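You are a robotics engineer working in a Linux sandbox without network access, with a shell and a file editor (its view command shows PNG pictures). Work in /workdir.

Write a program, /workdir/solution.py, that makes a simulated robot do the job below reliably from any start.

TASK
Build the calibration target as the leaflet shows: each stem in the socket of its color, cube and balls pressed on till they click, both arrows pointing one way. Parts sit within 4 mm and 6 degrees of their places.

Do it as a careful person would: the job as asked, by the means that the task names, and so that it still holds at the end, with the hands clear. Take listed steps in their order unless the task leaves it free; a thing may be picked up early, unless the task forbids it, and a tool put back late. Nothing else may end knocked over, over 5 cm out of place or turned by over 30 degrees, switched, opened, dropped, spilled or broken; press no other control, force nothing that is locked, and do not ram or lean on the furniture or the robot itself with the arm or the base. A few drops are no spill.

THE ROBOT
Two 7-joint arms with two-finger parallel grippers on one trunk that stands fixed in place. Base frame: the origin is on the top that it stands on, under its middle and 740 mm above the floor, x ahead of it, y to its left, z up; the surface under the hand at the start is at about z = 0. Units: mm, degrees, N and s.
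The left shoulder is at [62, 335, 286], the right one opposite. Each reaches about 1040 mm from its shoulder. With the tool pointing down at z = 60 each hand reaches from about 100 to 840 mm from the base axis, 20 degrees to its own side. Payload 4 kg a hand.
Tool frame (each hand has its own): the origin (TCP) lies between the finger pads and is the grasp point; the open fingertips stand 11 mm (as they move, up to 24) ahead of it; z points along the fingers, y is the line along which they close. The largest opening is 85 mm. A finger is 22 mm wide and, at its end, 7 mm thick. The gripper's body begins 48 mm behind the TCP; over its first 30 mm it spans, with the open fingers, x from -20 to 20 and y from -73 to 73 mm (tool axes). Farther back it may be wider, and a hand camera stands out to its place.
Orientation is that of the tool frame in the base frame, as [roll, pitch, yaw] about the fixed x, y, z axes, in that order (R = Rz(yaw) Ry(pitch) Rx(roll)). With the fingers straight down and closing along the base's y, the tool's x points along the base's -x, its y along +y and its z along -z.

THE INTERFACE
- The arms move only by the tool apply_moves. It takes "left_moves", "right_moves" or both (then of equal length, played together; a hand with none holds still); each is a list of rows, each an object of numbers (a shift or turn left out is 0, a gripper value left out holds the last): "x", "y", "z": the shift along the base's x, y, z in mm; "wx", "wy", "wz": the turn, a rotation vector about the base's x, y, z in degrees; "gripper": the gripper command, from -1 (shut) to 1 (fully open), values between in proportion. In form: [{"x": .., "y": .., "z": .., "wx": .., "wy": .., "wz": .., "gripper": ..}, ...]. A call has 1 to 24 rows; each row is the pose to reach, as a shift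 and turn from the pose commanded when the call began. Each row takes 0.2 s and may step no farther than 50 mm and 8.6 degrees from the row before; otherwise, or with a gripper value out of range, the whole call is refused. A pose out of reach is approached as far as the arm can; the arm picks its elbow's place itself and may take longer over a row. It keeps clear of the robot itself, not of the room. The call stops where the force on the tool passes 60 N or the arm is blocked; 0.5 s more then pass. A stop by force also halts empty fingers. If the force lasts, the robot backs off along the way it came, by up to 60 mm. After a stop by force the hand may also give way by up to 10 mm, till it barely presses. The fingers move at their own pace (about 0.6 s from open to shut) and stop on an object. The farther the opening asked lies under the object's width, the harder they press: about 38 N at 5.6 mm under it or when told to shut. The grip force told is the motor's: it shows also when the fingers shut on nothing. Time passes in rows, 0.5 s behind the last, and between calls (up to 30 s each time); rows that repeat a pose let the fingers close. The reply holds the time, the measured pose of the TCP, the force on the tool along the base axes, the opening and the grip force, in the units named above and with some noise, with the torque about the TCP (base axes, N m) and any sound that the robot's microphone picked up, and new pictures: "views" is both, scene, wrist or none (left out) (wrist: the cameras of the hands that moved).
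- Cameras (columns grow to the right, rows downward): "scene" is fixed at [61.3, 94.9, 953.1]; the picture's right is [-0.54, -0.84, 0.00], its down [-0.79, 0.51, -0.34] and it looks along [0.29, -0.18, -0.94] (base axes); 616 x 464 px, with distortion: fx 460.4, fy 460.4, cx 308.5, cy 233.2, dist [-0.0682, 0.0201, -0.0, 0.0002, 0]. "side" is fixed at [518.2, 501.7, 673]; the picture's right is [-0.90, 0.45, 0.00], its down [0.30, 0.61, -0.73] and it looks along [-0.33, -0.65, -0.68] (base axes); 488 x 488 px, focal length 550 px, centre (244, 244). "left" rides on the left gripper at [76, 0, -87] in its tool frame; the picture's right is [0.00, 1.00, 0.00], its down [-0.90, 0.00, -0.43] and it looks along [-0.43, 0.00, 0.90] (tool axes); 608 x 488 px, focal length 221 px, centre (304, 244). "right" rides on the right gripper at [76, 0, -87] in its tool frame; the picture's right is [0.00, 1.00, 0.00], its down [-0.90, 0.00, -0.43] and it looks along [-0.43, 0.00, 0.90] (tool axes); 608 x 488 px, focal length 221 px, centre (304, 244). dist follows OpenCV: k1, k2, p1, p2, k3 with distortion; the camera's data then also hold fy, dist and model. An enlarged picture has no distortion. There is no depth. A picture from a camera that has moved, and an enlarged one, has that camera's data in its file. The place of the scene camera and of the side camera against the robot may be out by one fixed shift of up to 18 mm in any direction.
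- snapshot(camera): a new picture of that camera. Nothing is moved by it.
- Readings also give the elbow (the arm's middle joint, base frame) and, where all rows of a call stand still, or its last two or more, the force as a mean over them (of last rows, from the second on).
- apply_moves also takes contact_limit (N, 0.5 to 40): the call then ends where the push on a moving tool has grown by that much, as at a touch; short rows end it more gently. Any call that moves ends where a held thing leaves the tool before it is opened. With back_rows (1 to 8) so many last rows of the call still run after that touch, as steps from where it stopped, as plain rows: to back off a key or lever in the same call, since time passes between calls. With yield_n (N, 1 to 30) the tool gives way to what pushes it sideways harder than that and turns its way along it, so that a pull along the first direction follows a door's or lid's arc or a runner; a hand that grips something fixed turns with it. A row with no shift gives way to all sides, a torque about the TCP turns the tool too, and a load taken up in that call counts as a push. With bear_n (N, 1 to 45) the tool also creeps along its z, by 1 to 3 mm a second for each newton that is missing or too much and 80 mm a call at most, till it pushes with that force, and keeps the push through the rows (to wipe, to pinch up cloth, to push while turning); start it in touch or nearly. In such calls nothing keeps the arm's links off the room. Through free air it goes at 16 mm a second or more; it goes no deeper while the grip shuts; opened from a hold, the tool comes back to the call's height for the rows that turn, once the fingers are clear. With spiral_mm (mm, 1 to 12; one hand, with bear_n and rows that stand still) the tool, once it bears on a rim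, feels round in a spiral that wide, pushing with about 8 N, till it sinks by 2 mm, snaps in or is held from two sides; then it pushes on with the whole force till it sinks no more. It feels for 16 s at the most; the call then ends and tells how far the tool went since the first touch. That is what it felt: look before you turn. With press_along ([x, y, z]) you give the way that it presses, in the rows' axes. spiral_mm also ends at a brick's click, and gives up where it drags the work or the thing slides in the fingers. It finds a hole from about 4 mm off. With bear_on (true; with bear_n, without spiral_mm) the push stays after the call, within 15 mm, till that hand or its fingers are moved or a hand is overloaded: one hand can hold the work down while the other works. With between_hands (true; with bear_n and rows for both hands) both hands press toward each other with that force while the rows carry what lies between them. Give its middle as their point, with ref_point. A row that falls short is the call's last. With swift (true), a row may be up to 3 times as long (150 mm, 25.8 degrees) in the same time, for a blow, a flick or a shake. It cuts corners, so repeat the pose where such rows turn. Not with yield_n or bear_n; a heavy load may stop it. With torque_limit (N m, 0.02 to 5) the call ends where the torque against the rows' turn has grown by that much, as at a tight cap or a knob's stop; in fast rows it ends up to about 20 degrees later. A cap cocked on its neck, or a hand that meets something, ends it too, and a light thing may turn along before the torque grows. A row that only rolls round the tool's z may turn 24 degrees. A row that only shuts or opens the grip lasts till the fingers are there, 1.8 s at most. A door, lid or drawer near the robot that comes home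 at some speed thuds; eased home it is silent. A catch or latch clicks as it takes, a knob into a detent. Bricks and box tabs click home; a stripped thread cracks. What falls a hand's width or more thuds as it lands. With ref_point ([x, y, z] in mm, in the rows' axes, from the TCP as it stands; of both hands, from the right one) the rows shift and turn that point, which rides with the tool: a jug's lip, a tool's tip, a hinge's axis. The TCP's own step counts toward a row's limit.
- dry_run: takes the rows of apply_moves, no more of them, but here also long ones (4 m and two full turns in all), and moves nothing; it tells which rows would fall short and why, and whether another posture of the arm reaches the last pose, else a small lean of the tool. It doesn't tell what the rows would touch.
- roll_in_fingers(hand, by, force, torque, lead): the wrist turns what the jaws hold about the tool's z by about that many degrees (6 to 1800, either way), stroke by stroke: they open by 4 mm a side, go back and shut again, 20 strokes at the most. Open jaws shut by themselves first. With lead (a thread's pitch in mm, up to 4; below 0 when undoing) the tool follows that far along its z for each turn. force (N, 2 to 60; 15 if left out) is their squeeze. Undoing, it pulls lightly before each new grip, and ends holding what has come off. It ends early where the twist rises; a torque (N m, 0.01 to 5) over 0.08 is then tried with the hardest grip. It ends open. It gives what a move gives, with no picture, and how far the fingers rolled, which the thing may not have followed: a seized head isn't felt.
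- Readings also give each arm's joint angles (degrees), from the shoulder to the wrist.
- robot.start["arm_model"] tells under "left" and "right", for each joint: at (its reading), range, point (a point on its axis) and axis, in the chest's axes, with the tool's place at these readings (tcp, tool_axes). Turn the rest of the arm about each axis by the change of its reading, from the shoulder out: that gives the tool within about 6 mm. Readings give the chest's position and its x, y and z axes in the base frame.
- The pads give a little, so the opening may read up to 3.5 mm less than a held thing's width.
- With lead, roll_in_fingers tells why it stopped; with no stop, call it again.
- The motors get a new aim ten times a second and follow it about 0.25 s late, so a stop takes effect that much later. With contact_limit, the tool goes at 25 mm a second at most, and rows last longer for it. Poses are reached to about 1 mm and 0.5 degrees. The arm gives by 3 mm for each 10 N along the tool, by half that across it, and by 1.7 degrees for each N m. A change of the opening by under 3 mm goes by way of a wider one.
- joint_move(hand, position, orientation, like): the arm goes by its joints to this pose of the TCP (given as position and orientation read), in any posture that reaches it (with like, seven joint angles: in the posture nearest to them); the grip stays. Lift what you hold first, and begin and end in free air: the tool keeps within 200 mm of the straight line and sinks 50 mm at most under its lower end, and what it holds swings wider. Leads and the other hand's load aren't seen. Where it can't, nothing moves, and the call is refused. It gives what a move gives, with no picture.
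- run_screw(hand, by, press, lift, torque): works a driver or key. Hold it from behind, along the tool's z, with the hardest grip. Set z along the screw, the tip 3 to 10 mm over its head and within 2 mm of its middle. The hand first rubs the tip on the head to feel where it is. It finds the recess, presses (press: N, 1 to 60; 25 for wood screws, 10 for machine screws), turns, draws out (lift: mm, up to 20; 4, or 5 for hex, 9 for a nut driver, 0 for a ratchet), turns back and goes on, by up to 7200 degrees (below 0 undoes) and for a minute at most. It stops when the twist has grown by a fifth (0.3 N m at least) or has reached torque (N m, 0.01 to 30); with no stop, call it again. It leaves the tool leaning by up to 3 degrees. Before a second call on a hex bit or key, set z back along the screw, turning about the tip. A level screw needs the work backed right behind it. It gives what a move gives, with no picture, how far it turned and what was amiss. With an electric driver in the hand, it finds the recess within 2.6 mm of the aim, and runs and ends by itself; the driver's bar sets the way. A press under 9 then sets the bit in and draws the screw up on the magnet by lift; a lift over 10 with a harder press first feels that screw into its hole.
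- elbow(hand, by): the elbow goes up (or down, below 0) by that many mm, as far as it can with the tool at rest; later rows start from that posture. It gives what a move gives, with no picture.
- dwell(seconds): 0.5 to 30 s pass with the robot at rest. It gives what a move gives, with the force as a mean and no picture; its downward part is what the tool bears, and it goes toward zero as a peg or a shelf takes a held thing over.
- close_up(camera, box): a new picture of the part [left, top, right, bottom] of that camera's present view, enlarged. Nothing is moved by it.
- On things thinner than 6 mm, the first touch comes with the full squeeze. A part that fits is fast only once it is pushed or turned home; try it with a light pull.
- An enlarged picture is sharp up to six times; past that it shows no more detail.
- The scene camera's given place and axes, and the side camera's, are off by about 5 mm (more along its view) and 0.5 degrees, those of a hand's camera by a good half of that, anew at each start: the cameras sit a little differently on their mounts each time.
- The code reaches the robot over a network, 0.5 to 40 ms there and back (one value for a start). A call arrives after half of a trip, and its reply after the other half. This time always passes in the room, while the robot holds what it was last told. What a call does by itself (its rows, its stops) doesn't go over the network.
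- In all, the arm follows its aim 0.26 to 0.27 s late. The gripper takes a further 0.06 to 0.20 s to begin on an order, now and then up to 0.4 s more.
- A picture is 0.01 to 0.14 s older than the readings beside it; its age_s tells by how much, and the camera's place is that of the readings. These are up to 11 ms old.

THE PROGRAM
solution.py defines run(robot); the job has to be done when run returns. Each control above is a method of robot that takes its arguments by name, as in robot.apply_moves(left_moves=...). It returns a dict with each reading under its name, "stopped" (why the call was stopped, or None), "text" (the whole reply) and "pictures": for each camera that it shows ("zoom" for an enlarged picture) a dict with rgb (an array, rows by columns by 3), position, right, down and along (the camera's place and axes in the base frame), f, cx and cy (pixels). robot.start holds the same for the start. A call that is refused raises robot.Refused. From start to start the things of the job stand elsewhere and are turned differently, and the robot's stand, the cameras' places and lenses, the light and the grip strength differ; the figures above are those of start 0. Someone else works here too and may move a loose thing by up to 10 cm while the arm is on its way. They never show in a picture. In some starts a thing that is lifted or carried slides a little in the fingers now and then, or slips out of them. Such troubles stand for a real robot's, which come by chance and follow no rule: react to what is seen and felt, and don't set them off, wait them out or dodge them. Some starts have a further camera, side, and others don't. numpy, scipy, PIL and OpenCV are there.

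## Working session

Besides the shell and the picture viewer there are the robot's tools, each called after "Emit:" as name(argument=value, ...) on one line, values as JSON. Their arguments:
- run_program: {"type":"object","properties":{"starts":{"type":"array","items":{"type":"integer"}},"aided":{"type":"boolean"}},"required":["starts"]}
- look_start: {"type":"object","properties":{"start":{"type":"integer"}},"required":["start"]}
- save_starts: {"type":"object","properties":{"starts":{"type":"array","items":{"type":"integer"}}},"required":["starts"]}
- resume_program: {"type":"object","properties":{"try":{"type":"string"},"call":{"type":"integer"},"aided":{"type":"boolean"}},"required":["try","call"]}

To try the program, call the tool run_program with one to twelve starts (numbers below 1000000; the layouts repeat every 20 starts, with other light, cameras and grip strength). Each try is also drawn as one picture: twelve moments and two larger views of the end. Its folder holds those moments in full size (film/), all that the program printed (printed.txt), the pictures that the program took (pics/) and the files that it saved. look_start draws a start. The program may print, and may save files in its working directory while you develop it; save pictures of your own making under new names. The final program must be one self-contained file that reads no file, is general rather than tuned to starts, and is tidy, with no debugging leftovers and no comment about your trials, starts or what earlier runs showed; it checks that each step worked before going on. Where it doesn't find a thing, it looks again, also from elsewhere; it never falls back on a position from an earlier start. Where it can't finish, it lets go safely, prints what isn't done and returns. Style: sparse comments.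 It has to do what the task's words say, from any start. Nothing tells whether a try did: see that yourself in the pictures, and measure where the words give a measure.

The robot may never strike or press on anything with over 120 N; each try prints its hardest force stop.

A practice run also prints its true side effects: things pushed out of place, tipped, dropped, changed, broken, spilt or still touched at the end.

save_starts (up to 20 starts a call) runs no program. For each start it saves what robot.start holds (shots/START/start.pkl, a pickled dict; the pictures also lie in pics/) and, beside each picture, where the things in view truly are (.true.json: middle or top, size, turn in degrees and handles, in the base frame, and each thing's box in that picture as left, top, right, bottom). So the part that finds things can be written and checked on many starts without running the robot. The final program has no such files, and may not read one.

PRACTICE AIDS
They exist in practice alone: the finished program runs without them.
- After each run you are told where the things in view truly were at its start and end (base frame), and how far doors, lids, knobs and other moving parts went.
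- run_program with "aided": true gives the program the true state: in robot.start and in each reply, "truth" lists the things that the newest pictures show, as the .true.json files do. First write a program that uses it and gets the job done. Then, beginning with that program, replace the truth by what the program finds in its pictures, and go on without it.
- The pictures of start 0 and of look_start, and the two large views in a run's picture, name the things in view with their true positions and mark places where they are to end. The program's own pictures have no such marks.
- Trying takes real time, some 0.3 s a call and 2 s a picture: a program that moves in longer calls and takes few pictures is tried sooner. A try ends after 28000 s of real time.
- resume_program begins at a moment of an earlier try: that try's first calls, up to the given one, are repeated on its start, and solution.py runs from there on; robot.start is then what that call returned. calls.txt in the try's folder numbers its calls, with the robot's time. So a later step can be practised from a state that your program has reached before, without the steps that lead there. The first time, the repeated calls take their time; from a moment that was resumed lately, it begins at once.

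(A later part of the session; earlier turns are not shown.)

```bash
cd /workdir/dev; cat src/00_head.py src/10_vision.py
```

```text
"""Builds the calibration target in the leaflet's order: cube, stems, balls.

Units are mm, degrees and N. A pose is a 4x4 matrix in the robot's base frame.
"""
import math
import re
from contextlib import suppress
from functools import partial
from itertools import cycle, product

import cv2
import numpy as np
from scipy.spatial.transform import Rotation

# The base: origin on the table under its middle, x along its arrow.
DISC_RADIUS, DISC_TOP = 88.0, 13.0
SOCKET_RADIUS, SOCKET_BORE, SOCKET_TOP = 11.0, 4.2, 32.0
SOCKETS = {"blue": (-48, -50), "green": (-52, 46), "yellow": (34, 60), "red": (40, -56)}
POST_TOP, PEG_TOP = 34.0, 46.0

# The parts: origin in the middle of the lower end, z up, the cube's x along its arrow.
CUBE_SIDE = 40.0
STEM_LENGTH = {"blue": 124.0, "green": 104.0, "yellow": 84.0, "red": 64.0}
STEM_RADIUS, FOOT_RADIUS, FOOT_LENGTH, PIN_RADIUS, PIN_LENGTH = 5.92, 4.0, 16.0, 3.0, 8.0
HOLDER_TOP = 22.0
BALL_RADIUS, BALL_MIDDLE, COLLAR_RADIUS = 12.5, 18.5, 9.0

FLOORS = (0.0, DISC_TOP, HOLDER_TOP)
UPRIGHT = 8.0
X, Y, Z = np.eye(3)


class Trouble(Exception):
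    """A step did not work; it may be tried again."""


# ---------------------------------------------------------------- geometry

def pose(position=(0, 0, 0), axes=np.eye(3)):
    result = np.eye(4)
    result[:3, :3], result[:3, 3] = axes, position
    return result


def shift(x=0.0, y=0.0, z=0.0):
    return pose((x, y, z))


def turn(x=0.0, y=0.0, z=0.0):
    return pose(axes=Rotation.from_rotvec([x, y, z], degrees=True).as_matrix())


def nudge(step):
    return shift(*step[:3]) @ turn(*step[3:])


def inverse(frame):
    return pose(-frame[:3, 3] @ frame[:3, :3], frame[:3, :3].T)


def apply(frame, points):
    return np.asarray(points, float) @ frame[:3, :3].T + frame[:3, 3]


def difference(start, end):
    """Shift and rotation vector, along the base axes, that lead from start to end."""
    spin = Rotation.from_matrix(end[:3, :3] @ start[:3, :3].T).as_rotvec(degrees=True)
    return np.r_[end[:3, 3] - start[:3, 3], spin]


def gap(start, end):
    step = difference(start, end)
    return np.linalg.norm(step[:3]), np.linalg.norm(step[3:])


def unit(vectors):
    return vectors / np.maximum(np.linalg.norm(vectors, axis=-1, keepdims=True), 1e-9)


def wrap(angle):
    return (angle + 180) % 360 - 180


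def heading(vector):
    return math.degrees(math.atan2(vector[1], vector[0]))


def slant_of(direction):
    return math.degrees(math.acos(np.clip(direction[2], -1, 1)))


def lean(frame):
    return slant_of(frame[:3, 2])


def slanted(point, yaw, slant):
    """A frame whose z leans by slant toward the direction yaw."""
    return pose(point) @ turn(z=yaw) @ turn(y=slant)


def flat(point, yaw=0.0, z=0.0):
    return shift(point[0], point[1], z) @ turn(z=yaw)


def hand_pose(point, yaw, pitch=0.0):
    """Fingers down, camera on the side that yaw names; pitch leans the wrist to that side."""
    return slanted(point, yaw, pitch) @ turn(x=180)


# ---------------------------------------------------------------- pictures

class View:
    def __init__(self, picture, frame=None, balance=1.0):
        self.rgb = picture["rgb"]
        self.smooth = cv2.GaussianBlur(self.rgb.astype(np.float32), (0, 0), 0.9)
        self.size = np.array(self.rgb.shape[1::-1])
        self.focal = np.array([picture["f"], picture.get("fy", picture["f"])])
        self.centre = np.array([picture["cx"], picture["cy"]]) - 0.5
        self.bend = np.array(picture.get("dist", (0, 0)), float)[:2]
        self.frame = self.given_frame(picture) if frame is None else frame
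        self.balance = balance

    @staticmethod
    def given_frame(picture):
        axes = np.array([picture["right"], picture["down"], picture["along"]]).T
        return pose(picture["position"], Rotation.from_matrix(axes).as_matrix())

    @property
    def eye(self):
        return self.frame[:3, 3]

    def stretch(self, plane):
        square = np.minimum((plane ** 2).sum(-1, keepdims=True), 4)
        return 1 + self.bend[0] * square + self.bend[1] * square ** 2

    def project(self, points):
        local = (np.asarray(points, float) - self.eye) @ self.frame[:3, :3]
        plane = local[..., :2] / np.maximum(local[..., 2:], 1e-3)
        return self.centre + self.focal * plane * self.stretch(plane)

    def scale(self, point):
        """Pixels per mm at that point."""
        return self.focal[0] / max((point - self.eye) @ self.frame[:3, 2], 1.0)

    def inside(self, pixels, margin=1):
        return ((pixels >= margin) & (pixels <= self.size - 1 - margin)).all(-1)

    def sample(self, pixels, image=None):
        image = self.smooth if image is None else image
        grid = np.clip(pixels, -9, 9999).astype(np.float32)
        grid = grid if grid.ndim == 3 else grid[None]
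        values = cv2.remap(image, grid[..., 0], grid[..., 1], cv2.INTER_LINEAR,
                           borderMode=cv2.BORDER_REPLICATE)
        return values if np.ndim(pixels) == 3 else values[0]


# ---------------------------------------------------------------- outlines
# An outline lists visible edge points in the part's frame. Each row holds the point,
# the tangent, the outward direction and the tone: 1 where the inside is the brighter
# side, -1 where it is the darker, 0 where it may be either.

def edge_rows(points, tangents, outward, tone):
    points, tangents, outward = np.broadcast_arrays(points, tangents, outward)
    return np.c_[points, tangents, outward, np.full(len(points), tone)]


def ring(centre, radius, tone=0, count=40, axis=Z):
    first = unit(np.cross(axis, X if abs(axis[0]) < 0.9 else Y))
    angles = np.arange(count)[:, None] * 2 * np.pi / count
    outward = np.cos(angles) * first + np.sin(angles) * np.cross(axis, first)
    return edge_rows(centre + radius * outward, np.cross(axis, outward), outward, tone)


def line(start, end, outward, tone=0, count=10):
    share = (np.arange(count)[:, None] + 1) / (count + 1)
    return edge_rows(start + share * (end - start), unit(end - start), outward, tone)


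def polygon(corners, tone, spacing):
    """The corners run anticlockwise in the plane z = 0."""
    corners = np.c_[corners, np.zeros(len(corners))]
    return np.vstack([line(a, b, unit(np.cross(b - a, Z)), tone, int(np.linalg.norm(b - a) / spacing) + 1)
                      for a, b in zip(corners, np.roll(corners, -1, 0))])


def placed(frame, rows):
    axes = frame[:3, :3].T
    return np.c_[apply(frame, rows[:, :3]), rows[:, 3:6] @ axes, rows[:, 6:9] @ axes, rows[:, 9]]


def flanks(eye, radius, low, high, count):
    rows, distance = [np.zeros((0, 10))], np.hypot(*eye[:2])
    if distance > 1.5 * radius:
        for angle in math.atan2(eye[1], eye[0]) + np.array([-1, 1]) * math.acos(radius / distance):
            outward = np.array([math.cos(angle), math.sin(angle), 0])
            rows.append(line(radius * outward + low * Z, radius * outward + high * Z, outward, 0, count))
    return np.vstack(rows)


def cylinder(eye, radius, low, high, count):
    """Both rims and both flanks, hidden stretches included."""
    rims = [ring(z * Z, radius, 0, 32) for z in (low, high)]
    return np.vstack([*rims, flanks(eye, radius, low, high, count)])


def unhidden(rows, eye, girth):
    """Drops what a turned body, of radius girth(z), hides from the eye."""
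    steps = np.geomspace(0.6, 60, 28)[:, None, None]
    path = rows[:, :3] + steps * unit(eye - rows[:, :3])
    return rows[~(np.hypot(path[..., 0], path[..., 1]) < girth(path[..., 2]) - 0.08).any(0)]


def stem_girth(length, z):
    shoulder = length - PIN_LENGTH
    profile = [(0, FOOT_RADIUS - 1), (1, FOOT_RADIUS), (FOOT_LENGTH, FOOT_RADIUS),
               (FOOT_LENGTH + 0.4, STEM_RADIUS), (shoulder - 0.5, STEM_RADIUS), (shoulder - 0.1, STEM_RADIUS - 0.5),
               (shoulder, PIN_RADIUS), (length - 1, PIN_RADIUS), (length, PIN_RADIUS - 1)]
    return np.interp(z, *zip(*profile), left=0, right=0)


def stem_outline(length, eye, above=0.0):
    shoulder = length - PIN_LENGTH
    rows = np.vstack([cylinder(eye, FOOT_RADIUS, 1.0, FOOT_LENGTH, 8),
                      cylinder(eye, STEM_RADIUS, FOOT_LENGTH + 0.4, shoulder - 0.5, 24),
                      cylinder(eye, PIN_RADIUS, shoulder, length - 1.0, 5)])
    return unhidden(rows[rows[:, 2] >= above], eye, partial(stem_girth, length))


def ball_girth(z):
    sphere = np.sqrt(np.maximum(BALL_RADIUS ** 2 - (z - BALL_MIDDLE) ** 2, 0))
    return np.maximum(sphere, COLLAR_RADIUS * ((z > 0) & (z < BALL_MIDDLE)))


def sphere_outline(eye, middle=BALL_MIDDLE * Z):
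    share = BALL_RADIUS / np.linalg.norm(eye - middle)
    axis = unit(eye - middle)
    return ring(middle + BALL_RADIUS * share * axis, BALL_RADIUS * math.sqrt(1 - share ** 2), 0, 60, axis)


def ball_outline(eye):
    seam = BALL_MIDDLE - math.sqrt(BALL_RADIUS ** 2 - COLLAR_RADIUS ** 2)
    rows = [sphere_outline(eye), cylinder(eye, COLLAR_RADIUS, 0.0, seam, 6), ring(0 * Z, COLLAR_RADIUS, 0, 45)]
    return unhidden(np.vstack(rows), eye, ball_girth)


CUBE_FACES = [turn(), turn(y=90), turn(y=-90), turn(x=90), turn(x=-90)]
CODE_SQUARE = polygon(14.12 * np.array([(1, 1), (-1, 1), (-1, -1), (1, -1)]), -1, 2.0)
CUBE_ARROW = polygon([(12, 0), (-1, 10.3), (-1, 3.6), (-11, 3.6), (-11, -3.6), (-1, -3.6), (-1, -10.3)], 1, 2.0)


def cube_outline(eye):
    rows = [np.zeros((0, 10))]
    for index, face in enumerate(CUBE_FACES):
        frame = shift(z=CUBE_SIDE / 2) @ face @ shift(z=CUBE_SIDE / 2 + 0.3)
        if unit(eye - frame[:3, 3]) @ frame[:3, 2] > 0.25:
            rows.append(placed(frame, np.vstack([CODE_SQUARE, CUBE_ARROW]) if index == 0 else CODE_SQUARE))
    return np.vstack(rows)


def base_outline(eye, empty=tuple(SOCKETS)):
    rows = []
    for colour, (x, y) in SOCKETS.items():
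        rows.append(ring(np.array([x, y, SOCKET_TOP]), SOCKET_RADIUS, 1, 36))
        if colour in empty:
            rows.append(ring(np.array([x, y, SOCKET_TOP]), SOCKET_BORE, -1, 28))
    rim = ring(DISC_TOP * Z, DISC_RADIUS, -1, 90)
    rows.append(rim[((eye - rim[:, :3]) * rim[:, 6:9]).sum(1) < 0])
    return np.vstack(rows)


# ---------------------------------------------------------------- fitting outlines to edges

def in_picture(view, rows):
    """Pixels and outward picture normals of an outline in the base frame."""
    pixels = view.project(rows[:, :3])
    tangents = view.project(rows[:, :3] + 0.05 * rows[:, 3:6]) - pixels
    normals = unit(tangents[:, ::-1] * (1, -1))
    outward = view.project(rows[:, :3] + 0.05 * rows[:, 6:9]) - pixels
    return pixels, normals * np.where((normals * outward).sum(1) < 0, -1, 1)[:, None]


def contrast(inner, outer, tone):
    """Relative strength of an edge of the expected tone."""
    step = inner - outer
    strength = np.where(tone == 0, np.linalg.norm(step, axis=-1) / 1.4,
                        tone * (inner.max(-1) - outer.max(-1)))
    return strength / (0.5 * (inner + outer).mean(-1) + 40)


def nearest_edges(view, rows, reach):
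    """For each outline point: the edge pixel, the normal, its offset and whether there is an edge."""
    pixels, normals = in_picture(view, rows)
    span = max(3.0, reach * view.scale(rows[:, :3].mean(0)))
    offsets = np.arange(-math.ceil(span) - 1, math.ceil(span) + 1.1, 0.5)
    profile = view.sample(pixels[:, None] + offsets[:, None] * normals[:, None])
    inner, outer, offsets = profile[:, :-4], profile[:, 4:], offsets[2:-2]
    strength = contrast(inner, outer, rows[:, 9:])
    peak = (strength[:, 1:-1] >= strength[:, :-2]) & (strength[:, 1:-1] > strength[:, 2:])
    merit = peak * np.sqrt(np.maximum(strength[:, 1:-1], 0)) * np.exp(-(offsets[1:-1] / span) ** 2)
    best = merit.argmax(1) + 1
    index = np.arange(len(rows))
    slope = np.linalg.norm(inner - outer, axis=-1)
    before, at, after = (slope[index, best + k] for k in (-1, 0, 1))
    offset = offsets[best] + 0.25 * np.clip((before - after) / np.minimum(before - 2 * at + after, -1e-6), -2, 2)
    found = (merit.max(1) > 0) & (strength[index, best] > 0.035) & view.inside(pixels, 3)
    return pixels + offset[:, None] * normals, normals, offset, found


def solve(misses, start, spread, tolerance, worth):
    """Robust least squares with a prior about zero; all the misses count as worth independent ones."""
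    values = start.copy()
    for _ in range(2):
        miss = misses(values)
        slopes = np.array([(misses(values + 1e-3 * e) - miss) / 1e-3 for e in np.eye(len(values))]).T
        weights = worth / max(len(miss), worth) / (1 + (miss / tolerance) ** 2) ** 1.5 / 0.3 ** 2
        normal = slopes.T @ (slopes * weights[:, None]) + np.diag(spread ** -2.0)
        values -= np.linalg.solve(normal, slopes.T @ (weights * miss) + values / spread ** 2)
    return values


def fit(views, outline, place, spread, reach, start=0.0):
    """Fits the values of place(values, view), a part's pose, to the views' edges.

    Gives the values and the share of the outline that lies on edges.
    """
    spread = np.maximum(np.asarray(spread, float), 1e-3)
    values = np.zeros(len(spread)) + start
    reaches = np.r_[np.geomspace(reach, 0.4, 5), 0.4]
    for step, width in enumerate(reaches):
        marks, hits = [], [np.zeros(1)]
        for view in views:
            frame = place(values, view)
            rows = outline(apply(inverse(frame), view.eye))
            if len(rows):
                edges, normals, offsets, found = nearest_edges(view, placed(frame, rows), width)
                scale = view.scale(frame[:3, 3])
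                marks.append((view, rows[found, :3], edges[found], normals[found] / scale))
                hits.append(found & (np.abs(offsets) < max(1.2, 0.25 * scale)))
        if step == len(reaches) - 1 or not marks:
            return values, np.concatenate(hits).mean()

        def misses(trial):
            return np.concatenate([((view.project(apply(place(trial, view), points)) - edges) * normals).sum(1)
                                   for view, points, edges, normals in marks])

        values = solve(misses, values, spread, 0.4 * width, 20 * len(views) ** 2)


def locate(views, outline, guess, spread, reach=2.0, about=None):
    """Refines a part's pose; spread bounds its shifts and turns in the frame about."""
    about = guess if about is None else about
    rest = inverse(about) @ guess

    def place(values, _view=None):
        return about @ nudge(values) @ rest

    values, support = fit(views, outline, place, spread, reach)
    return place(values), support


def share_on_edges(view, outline, frame):
    return locate([view], outline, frame, np.zeros(6), 0.4)[1]


def merits(view, outline, guesses, blur):
    """How well each guess's outline lies on the picture's edges, at a coarse scale."""
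    width = max(1.0, blur * view.scale(guesses[0][:3, 3]))
    image = cv2.GaussianBlur(view.smooth, (0, 0), 0.5 * width)
    result, rows, seen_from = [], None, None
    for guess in guesses:
        eye = apply(inverse(guess), view.eye)
        if rows is None or unit(eye) @ seen_from < 0.995:
            rows, seen_from = outline(eye), unit(eye)
        if not len(rows):
            result.append(0.0)
            continue
        pixels, normals = in_picture(view, placed(guess, rows))
        inner, outer = view.sample(np.array([pixels - width * normals, pixels + width * normals]), image)
        strength = np.clip(contrast(inner, outer, rows[:, 9]), -0.3, 0.3) * view.inside(pixels)
        result.append(strength.sum() / (len(rows) + 10))
    return np.array(result)


def likeliest(views, outline, guesses, blur, count=3):
    total = sum(merits(view, outline, guesses, blur) for view in views)
    return [guesses[i] for i in np.argsort(total)[::-1][:count]]


def search(views, outline, guesses, spread, radius, step, middle=0 * Z):
    """The pose within the radius of any guess that fits the pictures best, and its support."""
    offsets = np.arange(-radius, radius + 0.1, step)
    around = [shift(x, y) @ guess for guess in guesses for x, y in product(offsets, repeat=2)]
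    fits = [locate(views, outline, guess, spread, step, pose(apply(guess, middle)))
            for guess in guesses[:1] + likeliest(views, outline, around, step / 2)]
    return max(fits, key=lambda found: found[1])


def find_sphere(views, middles):
    """The one of those points round which the views show the sharpest rim of a ball."""
    total, centre = 0, middles.mean(0)
    for view in views:
        rows = sphere_outline(view.eye - centre, 0 * Z)
        width = max(1.0, 0.75 * view.scale(centre))
        across = width * in_picture(view, placed(pose(centre), rows))[1]
        along = across[:, ::-1] * (1, -1)
        pixels = view.project(middles[:, None] + rows[:, :3])
        core, inner, outer, beyond, left, right = (
            view.sample(pixels + step) for step in (-3 * across, -across, across, 3 * across, -along, along))
        sharpness = (contrast(inner, outer, 0) - contrast(left, right, 0)
                     - (contrast(core, inner, 0) + contrast(outer, beyond, 0)) / 2)
        total = total + (np.tanh(np.maximum(sharpness, 0) / 0.08) * view.inside(pixels)).mean(1)
    return middles[total.argmax()]
```

```bash
cd /workdir/dev; cat src/15_find.py src/20_arm.py
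```

```text
# ---------------------------------------------------------------- finding things on the table

CELL, TALLEST = 2.5, 270
GRID = np.stack(np.meshgrid(np.arange(-250, 850, CELL), np.arange(-750, 750, CELL), indexing="ij"), -1)
TABLE_COLOUR = np.array([186.0, 173.0, 150.0])
HUES = {"red": (0.88, 0.48, 0.12), "yellow": (0.2, 0.98, 0.3),
        "green": (-0.9, 0.44, 0.1), "blue": (-0.44, -0.9, 0.15)}


def ramp(values, low, high):
    return np.clip((values - low) / (high - low), 0, 1).astype(np.float32)


def on_level(points, z):
    return np.concatenate([points[..., :2], np.full_like(points[..., :1], z)], -1)


def round_mean(layer, inner, outer):
    steps = CELL * np.arange(-int(outer / CELL), int(outer / CELL) + 1)
    radius = np.hypot(*np.meshgrid(steps, steps))
    kernel = ((radius >= inner) & (radius <= outer)).astype(np.float32)
    return cv2.filter2D(layer, -1, kernel / kernel.sum())


def tints(rgb):
    """Light, redness and warmth, on a log scale."""
    red, green, blue = np.moveaxis(np.log(rgb + 8), -1, 0)
    return np.array([(red + green + blue) / 3, red - green, (red + green) / 2 - blue], np.float32)


def coloured(view, name):
    """How surely each pixel has that colour."""
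    _, redness, warmth = tints(view.smooth * view.balance)
    x, y, floor = HUES[name]
    return ramp(x * redness + y * warmth - 2 * np.abs(x * warmth - y * redness), floor, floor + 0.25)


def white_balance(view):
    """Gains that give the table, the warmest of the common tints, its usual colour."""
    pixels = view.project(on_level(GRID[100:300:2, 120:480:2], 0))
    samples = view.sample(pixels[view.inside(pixels)])
    light, _, warmth = tints(samples)
    lit = light > np.percentile(light, 90) - 0.7
    levels = np.arange(-1, 1, 0.01)
    counts = (np.abs(warmth[lit] - levels[:, None]) < 0.02).sum(1)
    level = levels[counts >= 0.35 * counts.max()][-1]
    return TABLE_COLOUR / np.median(samples[lit & (np.abs(warmth - level + 0.01) < 0.04)], 0)


class Overview:
    """A wide picture, read for colours and laid out over the table."""

    def __init__(self, view):
        self.view = view
        view.balance = white_balance(view)
        self.light, redness, warmth = tints(view.smooth * view.balance) - tints(TABLE_COLOUR)[:, None, None]
        self.coolness = -warmth
        self.table = ramp(np.hypot(redness, warmth), 0.075, 0.05) * ramp(self.light, -1.1, -0.9)
        self.ground = np.zeros(GRID.shape[:2], np.float32)
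        self.unexplained = np.ones_like(self.light)

    def discount(self, base, columns):
        """Lets the base count as bare ground and blanks the things in those columns."""
        self.ground = np.float32(np.linalg.norm(GRID - base[:2, 3], axis=-1) < DISC_RADIUS + 8)
        for x, y, radius, top in columns:
            point = np.array([x, y, top])
            cv2.circle(self.unexplained, self.view.project(point).round().astype(int).tolist(),
                       int(min(radius * self.view.scale(point), 99)) + 3, 0, -1)

    def layer(self, image, z, grid=GRID):
        pixels = self.view.project(on_level(grid, z))
        return self.view.sample(pixels, image) * self.view.inside(pixels)

    def bare_around(self, z, inner, outer):
        return round_mean(np.maximum(self.layer(self.table, z), self.ground), inner, outer)

    def slight(self, z):
        """Where there is nothing as large as the leaflet."""
        return round_mean(np.float32(self.bare_around(z, 0, 55) < 0.01), 0, 52) <= 0.002

    @property
    def cool(self):
        return ramp(self.coolness, 0.04, 0.11) * ramp(self.coolness, 0.3, 0.24) * self.unexplained


def peaks(score, least, apart=28.0, count=8):
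    """Grid indices of the highest separate peaks."""
    score, found = score.copy(), []
    while len(found) < count and score.max() > least:
        found.append(np.unravel_index(score.argmax(), score.shape))
        score[np.linalg.norm(GRID - GRID[found[-1]], axis=-1) < apart] = 0
    return found


def agreed(scores):
    """Sums the cameras' scores, allowing for their small errors."""
    return sum(0.5 * score + 0.5 * round_mean(cv2.dilate(score, np.ones((7, 7))), 0, 6) for score in scores)


def find_base(overviews):
    best, found = 1.8, None
    for overview in overviews:
        layers = {name: round_mean(overview.layer(coloured(overview.view, name), SOCKET_TOP), 0, 9)
                  for name in SOCKETS}
        gaps = round_mean(overview.layer(overview.table, DISC_TOP), DISC_RADIUS - 16, DISC_RADIUS - 2)
        for yaw in range(0, 360, 4):
            score = -4 * gaps
            for name, socket in SOCKETS.items():
                cells = np.round(apply(turn(z=yaw), (*socket, 0))[:2] / CELL).astype(int)
                score += np.roll(np.minimum(1.5 * layers[name], 0.9 + 0.1 * layers[name]), -cells, (0, 1))
            if score.max() > best:
                best, found = score.max(), flat(GRID[np.unravel_index(score.argmax(), score.shape)], yaw)
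    return found


def line_up(scene, *others):
    """Shifts the scene camera to agree with the others about the base; gives its pose if it could."""
    base, *seen = (find_base([overview]) for overview in (scene, *others))
    seen = [frame[:3, 3] for frame in seen if base is not None and frame is not None and gap(base, frame)[0] < 40]
    if not seen:
        return None
    scene.view.frame = pose(np.clip(np.mean(seen, 0) - base[:3, 3], -25, 25)) @ scene.view.frame
    return scene.view.frame


def find_cubes(overviews):
    """Poses of code faces on the table; the turn is known to a quarter only."""
    steps = CELL / 3 * np.arange(-34, 35)
    x, y = np.meshgrid(steps, steps, indexing="ij")
    yaws, scores = np.arange(0, 90, 7.5), []
    layers = [(overview.layer(np.exp(overview.light), CUBE_SIDE), ramp(overview.bare_around(20, 35, 50), 0.2, 0.6))
              for overview in overviews]
    for yaw in np.radians(yaws):
        size = np.maximum(abs(x * math.cos(yaw) + y * math.sin(yaw)), abs(y * math.cos(yaw) - x * math.sin(yaw)))
        margin, frame = (cv2.resize(np.float32((size > low) & (size < high)), (23, 23), interpolation=cv2.INTER_AREA)
                         for low, high in ((15, 19), (10, 13)))
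        views = []
        for layer, free in layers:
            means = [cv2.filter2D(layer, -1, part / part.sum()) for part in (margin, frame)]
            spread = cv2.filter2D(layer ** 2, -1, margin / margin.sum()) - means[0] ** 2
            views.append(free * ramp(means[0] - means[1] - np.sqrt(np.maximum(spread, 0)), 0.05, 0.6))
        scores.append(agreed(views))
    scores = np.array(scores)
    return [flat(GRID[at], yaws[scores[:, at[0], at[1]].argmax()]) for at in peaks(scores.max(0), 0.25, 50.0)]


def find_stems(overviews, colour):
    length, scores = STEM_LENGTH[colour], []
    foot = HOLDER_TOP - FOOT_LENGTH
    for overview in overviews:
        image = coloured(overview.view, colour) * overview.unexplained
        body = np.mean([overview.layer(image, z) for z in np.linspace(HOLDER_TOP + 4, foot + length - 12, 5)], 0)
        scores.append(overview.slight(HOLDER_TOP) * ramp(round_mean(body, 0, 4) - round_mean(body, 12, 16), 0.15, 0.8))
    return [flat(GRID[at], z=foot) for at in peaks(agreed(scores), 0.25, 45.0)]


def find_fallen_stems(overviews, colour):
    layers = [overview.layer(coloured(overview.view, colour) * overview.unexplained, 12) * overview.slight(12)
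              for overview in overviews]
    reach = STEM_LENGTH[colour] / 2
    score = sum(round_mean(layer, 0, reach) + round_mean(layer, 0, reach / 2) / 2 for layer in layers) * reach / 10
    return [slanted((*GRID[at], 12), 0, 90) @ shift(z=-reach) for at in peaks(score, 0.2, 70.0, 4)]


def find_balls(overviews):
    scores = [ramp(round_mean(overview.layer(overview.cool * ramp(overview.light, -0.9, -0.6), BALL_MIDDLE), 0, 10), 0.45, 0.9)
              * ramp(overview.bare_around(BALL_MIDDLE, 17, 24), 0.5, 0.85) * (1 - overview.ground)
              for overview in overviews]
    return [flat(GRID[at]) for at in peaks(agreed(scores), 0.55, 24.0)]


def find_fallen_balls(overviews):
    scores = []
    for overview in overviews:
        layer = overview.layer(overview.cool * np.exp(np.minimum(overview.light, 0)), BALL_MIDDLE)
        around = np.sqrt(np.maximum(round_mean(layer ** 2, 16, 22), 0))
        scores.append(overview.slight(BALL_MIDDLE) * ramp(round_mean(layer, 0, 9) - around, 0.05, 0.45))
    return [flat(GRID[at]) for at in peaks(agreed(scores), 0.3, 24.0)]


def look_up(layer, points):
    cells = np.round((np.asarray(points)[..., :2] - GRID[0, 0]) / CELL).astype(int)
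    return layer[tuple(np.clip(cells, 0, np.array(layer.shape) - 1).T)]


def bare_table(overviews):
    return np.max([overview.layer(overview.table, 0) for overview in overviews], 0)


def table_depth(overviews):
    """How far each place lies inside the table's edge, where there may be a wall."""
    _, patches = cv2.connectedComponents(np.uint8(round_mean(bare_table(overviews), 0, 15) > 0.9))
    largest = patches == np.bincount(patches[patches > 0], minlength=1).argmax()
    table = cv2.fillConvexPoly(np.zeros(largest.shape, np.uint8), cv2.convexHull(cv2.findNonZero(np.uint8(largest))), 1)
    return CELL * cv2.distanceTransform(table, cv2.DIST_L2, 5)


def clutter(overviews, grid, radius, levels):
    """Columns (x, y, radius, top) that enclose whatever no picture shows to be free."""
    solid, top = np.ones(grid.shape[:2], bool), np.zeros(grid.shape[:2])
    for z in levels:
        for overview in overviews:
            solid &= overview.layer(overview.table, z, grid) < 0.5
        top[solid] = z + 5
    return np.c_[grid[top > 0], np.full((top > 0).sum(), radius), top[top > 0]]


def distances(columns, others):
    """How far each column stands from the nearest of the others."""
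    return np.linalg.norm(columns[:, None, :2] - others[:, :2], axis=-1).min(1)


# ---------------------------------------------------------------- the arms

CAMERA_AXES = Rotation.from_matrix([[0, -0.9028, -0.4301], [1, 0, 0], [0, -0.4301, 0.9028]]).as_matrix()
CAMERA_MOUNT = pose((76.3, 0, -86.7), CAMERA_AXES)
ROW_KEYS = ("x", "y", "z", "wx", "wy", "wz")
FULL_WIDTH, WRIST_LENGTH = 85.0, 309.5
PARK_POSTURE = [-8, 7, 0, 86, 0, 87, 99]
TIPS, FINGERS = 12, 18


def block(*ranges):
    return list(product(*(np.linspace(low, high, math.ceil((high - low) / 14) + 1) for low, high in ranges)))


# Palm, camera, the two boxes on the wrist and the wrist itself.
HAND_BODY = np.vstack([block((-20, 20), (-60, 60), (-78, -48)), block((63, 97), (-17, 17), (-116, -82)),
                       block((-55, -36), (-18, 18), (-120, -80)), block((40, 75), (-45, 45), (-160, -140)),
                       *(ring(z * Z, 38.0 if z > -150 else 45.0, 0, 18)[:, :3] for z in range(-98, -300, -15))])


def hand_points(width):
    """Points on a hand with that opening, in the tool frame; the first TIPS lie on its fingertips."""
    inner, tip = width / 2, math.sqrt(57 ** 2 - ((width - 12) / 2) ** 2) - 32.7
    edges = [(11, inner, tip), (11, inner + 7, tip), (11, inner + 14, 5), (18, inner + 30, -20),
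             (18, inner / 2 + 48, -45), (20, 70, -68)]
    return np.vstack([[(a * x, b * y, z) for x, y, z in edges for a in (1, 0, -1) for b in (1, -1)], HAND_BODY])


def twist_between(start, end):
    """The turn about the vertical that brings start nearest to end."""
    _, _, z, w = Rotation.from_matrix(end[:3, :3] @ start[:3, :3].T).as_quat()
    return wrap(2 * math.degrees(math.atan2(z, w)))


def blend(start, end, share, twist):
    rest = difference(start, turn(z=-twist) @ end)[3:]
    axes = (turn(z=share * twist) @ turn(*share * rest) @ start)[:3, :3]
    return pose(start[:3, 3] + share * (end[:3, 3] - start[:3, 3]), axes)


def glide(start, end, speed, twist):
    """Row poses that ease in and out; speed is in mm per row."""
    angle = abs(twist) + gap(start, turn(z=-twist) @ end)[1]
    length = max(gap(start, end)[0] / speed, angle / 8.3)
    steps = [0.5, 0.4, 0.12] if length > 0.3 else [1.0]
    while sum(steps) < length:
        steps.insert(1, 1.0)
    return [blend(start, end, share, twist) for share in np.cumsum(steps) / sum(steps)]


def raised(frame, z):
    return shift(z=max(0.0, z - frame[2, 3])) @ frame


class Arm:
    def __init__(self, robot, name, readings, over_table):
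        self.robot, self.name, self.readings = robot, name, readings
        self.side = 1 if name == "left" else -1
        chest = pose(readings["chest position"], np.array(readings["chest axes"]).T)
        self.shoulder = apply(chest, robot.start["arm_model"][name]["point"][1])
        self.park = over_table(hand_pose((420, 380 * self.side, 380), -90 * self.side))
        self.mount, self.balance = CAMERA_MOUNT, 1.0
        self.aim = self.pose
        self.sounds = []

    @property
    def pose(self):
        axes = Rotation.from_euler("xyz", self.readings[f"{self.name}_orientation"], degrees=True).as_matrix()
        return pose(self.readings[f"{self.name}_position"], axes)

    @property
    def width(self):
        return float(self.readings[f"{self.name}_width"])

    @property
    def force(self):
        return np.array(self.readings[f"{self.name}_wrist_force"], float)

    def to_wrist(self, tool):
        return apply(tool, -WRIST_LENGTH * Z) - self.shoulder

    def wind(self, tool):
        """Roughly the angle of the last joint."""
        return wrap(heading(tool[:3, 0]) - heading(self.to_wrist(tool)))

    def twist(self, start, end):
        """The turn about the vertical that keeps the last joint off its ends."""
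        shortest = twist_between(start, end)
        swing = wrap(heading(self.to_wrist(end)) - heading(self.to_wrist(start)))
        if abs(shortest) < 15 and abs(swing) < 15:
            return shortest
        return shortest + 360 * round((self.wind(end) - self.wind(start) + swing - shortest) / 360)

    def sweep(self, start, end):
        """Close-set poses on the way from start to end."""
        twist = self.twist(start, end)
        shares = np.linspace(0, 1, int(gap(start, end)[0] / 20 + abs(twist) / 15) + 2)
        return [blend(start, end, share, twist) for share in shares]

    def strain(self, tool):
        """A cost that grows as the hand leans and as the arm nears its limits."""
        reach, wind, tilt = np.linalg.norm(self.to_wrist(tool)), abs(self.wind(tool)), 180 - lean(tool)
        if not 248 < reach < 728 or wind > 160 or tilt > 62:
            return math.inf
        return (max(0, 290 - reach, reach - 620) / 4) ** 2 + (max(0, wind - 60) / 6) ** 2 + tilt * (8 + tilt / 5)

    def take(self, reply):
        self.readings.update(reply)
        for line in reply["text"].lower().splitlines():
            if line.startswith("heard"):
                self.sounds += re.findall("snap|click|pop", line)

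    @property
    def popped(self):
        return self.sounds[-1:] == ["pop"]

    def rows(self, poses, width=None):
        grip = {} if width is None else {"gripper": float(np.clip(2 * width / FULL_WIDTH - 1, -1, 1))}
        rows, spin = [], np.zeros(3)
        for frame in poses:
            step = difference(self.aim, frame)
            # A turn past half a round must go on the same way.
            step[3:] = spin = min(step[3:], step[3:] - 360 * unit(step[3:]), key=lambda way: np.linalg.norm(way - spin))
            rows.append(dict(zip(ROW_KEYS, step.tolist()), **grip))
        return {f"{self.name}_moves": rows}

    def play(self, poses, width=None, **options):
        """One call; gives why it was stopped, if it was."""
        self.take(self.robot.apply_moves(**self.rows(poses, width), **options))
        distance, angle = gap(poses[-1], self.pose)
        self.aim = poses[-1] if distance < 1.8 and angle < 1.0 and not self.readings["stopped"] else self.pose
        return self.readings["stopped"]

    def move(self, target, speed=45.0, width=None, **options):
        for _ in range(5):
            poses = glide(self.aim, target, speed, self.twist(self.aim, target))
            poses = poses if len(poses) <= 24 else poses[:16]
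            if self.play(poses, width, **options):
                raise Trouble(f"the {self.name} arm was stopped: {self.readings['stopped']}")
            if np.linalg.norm(self.force) > 15:
                self.play([pose(np.clip(0.4 * self.force, -20, 20)) @ self.pose] * 2)
                raise Trouble(f"the {self.name} hand has met something")
            distance, angle = gap(target, self.pose)
            if distance < 2.5 and angle < 1.5:
                return
            if "out of reach" in self.readings["text"] and max(gap(poses[-1], self.pose)) > 4:
                break
        raise Trouble(f"the {self.name} arm falls short")

    def settle(self, target):
        """Takes out what is left of the error across the way down."""
        for _ in range(3):
            error = difference(self.pose, target)[:3]
            if np.hypot(*error[:2]) > 0.5:
                self.play([pose(0.6 * error) @ self.aim] * 2)

    def push(self, depth, force):
        """Slowly down until the push has grown by that force."""
        drops = np.linspace(0, depth, min(24, int(depth / 1.5) + 1) + 1)[1:]
        return self.play([shift(z=-drop) @ self.aim for drop in drops], contact_limit=force)

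    def can_follow(self, waypoints):
        poses, start = [], self.aim
        for end in waypoints:
            twist = self.twist(start, end)
            count = int(abs(twist) / 70) + 1
            poses += [blend(start, end, (k + 1) / count, twist) for k in range(count)]
            start = end
        try:
            return "fall short" not in self.robot.dry_run(**self.rows(poses))["text"]
        except self.robot.Refused:
            return False

    def swing_to_park(self):
        """Goes by the joints, which also brings the arm into its usual posture."""
        with suppress(Trouble):
            self.move(raised(self.aim, self.park[2, 3]))
        angles = Rotation.from_matrix(self.park[:3, :3]).as_euler("xyz", degrees=True)
        with suppress(self.robot.Refused):
            self.take(self.robot.joint_move(hand=self.name, position=self.park[:3, 3].tolist(),
                                            orientation=angles.tolist(), like=PARK_POSTURE))
            self.aim = self.pose

    @property
    def parked(self):
        return gap(self.pose, self.park)[0] < 10

    @property
    def wound_up(self):
        return max(np.abs(self.readings[f"{self.name}_joint angles"][:5:2])) > (50 if self.parked else 115)

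    def near_park(self, points):
        """Whether any of the points is where this hand waits."""
        offsets = points - self.park[:3, 3]
        return ((np.hypot(*offsets[:, :2].T) < 130) & (offsets[:, 2] > -55)).any()

    def grip(self, width):
        self.play([self.aim] * 2, width)

    def look(self, point=None, radius=0.0):
        """A picture of the hand's camera, enlarged around the point if one is given."""
        if point is None:
            picture = self.robot.snapshot(camera=self.name)["pictures"][self.name]
        else:
            wide = View(self.robot.start["pictures"][self.name], self.pose @ self.mount)
            half = np.maximum(1.15 * radius * wide.scale(point), wide.size / 12)
            middle = wide.project(point)
            box = np.r_[np.clip(middle - half, 0, wide.size - 40), np.clip(middle + half, 40, wide.size)]
            picture = self.robot.close_up(camera=self.name, box=box.round().astype(int).tolist())["pictures"]["zoom"]
        tool = pose(self.pose[:3, 3], View.given_frame(picture)[:3, :3] @ CAMERA_AXES.T)
        return View(picture, tool @ self.mount, self.balance)
```

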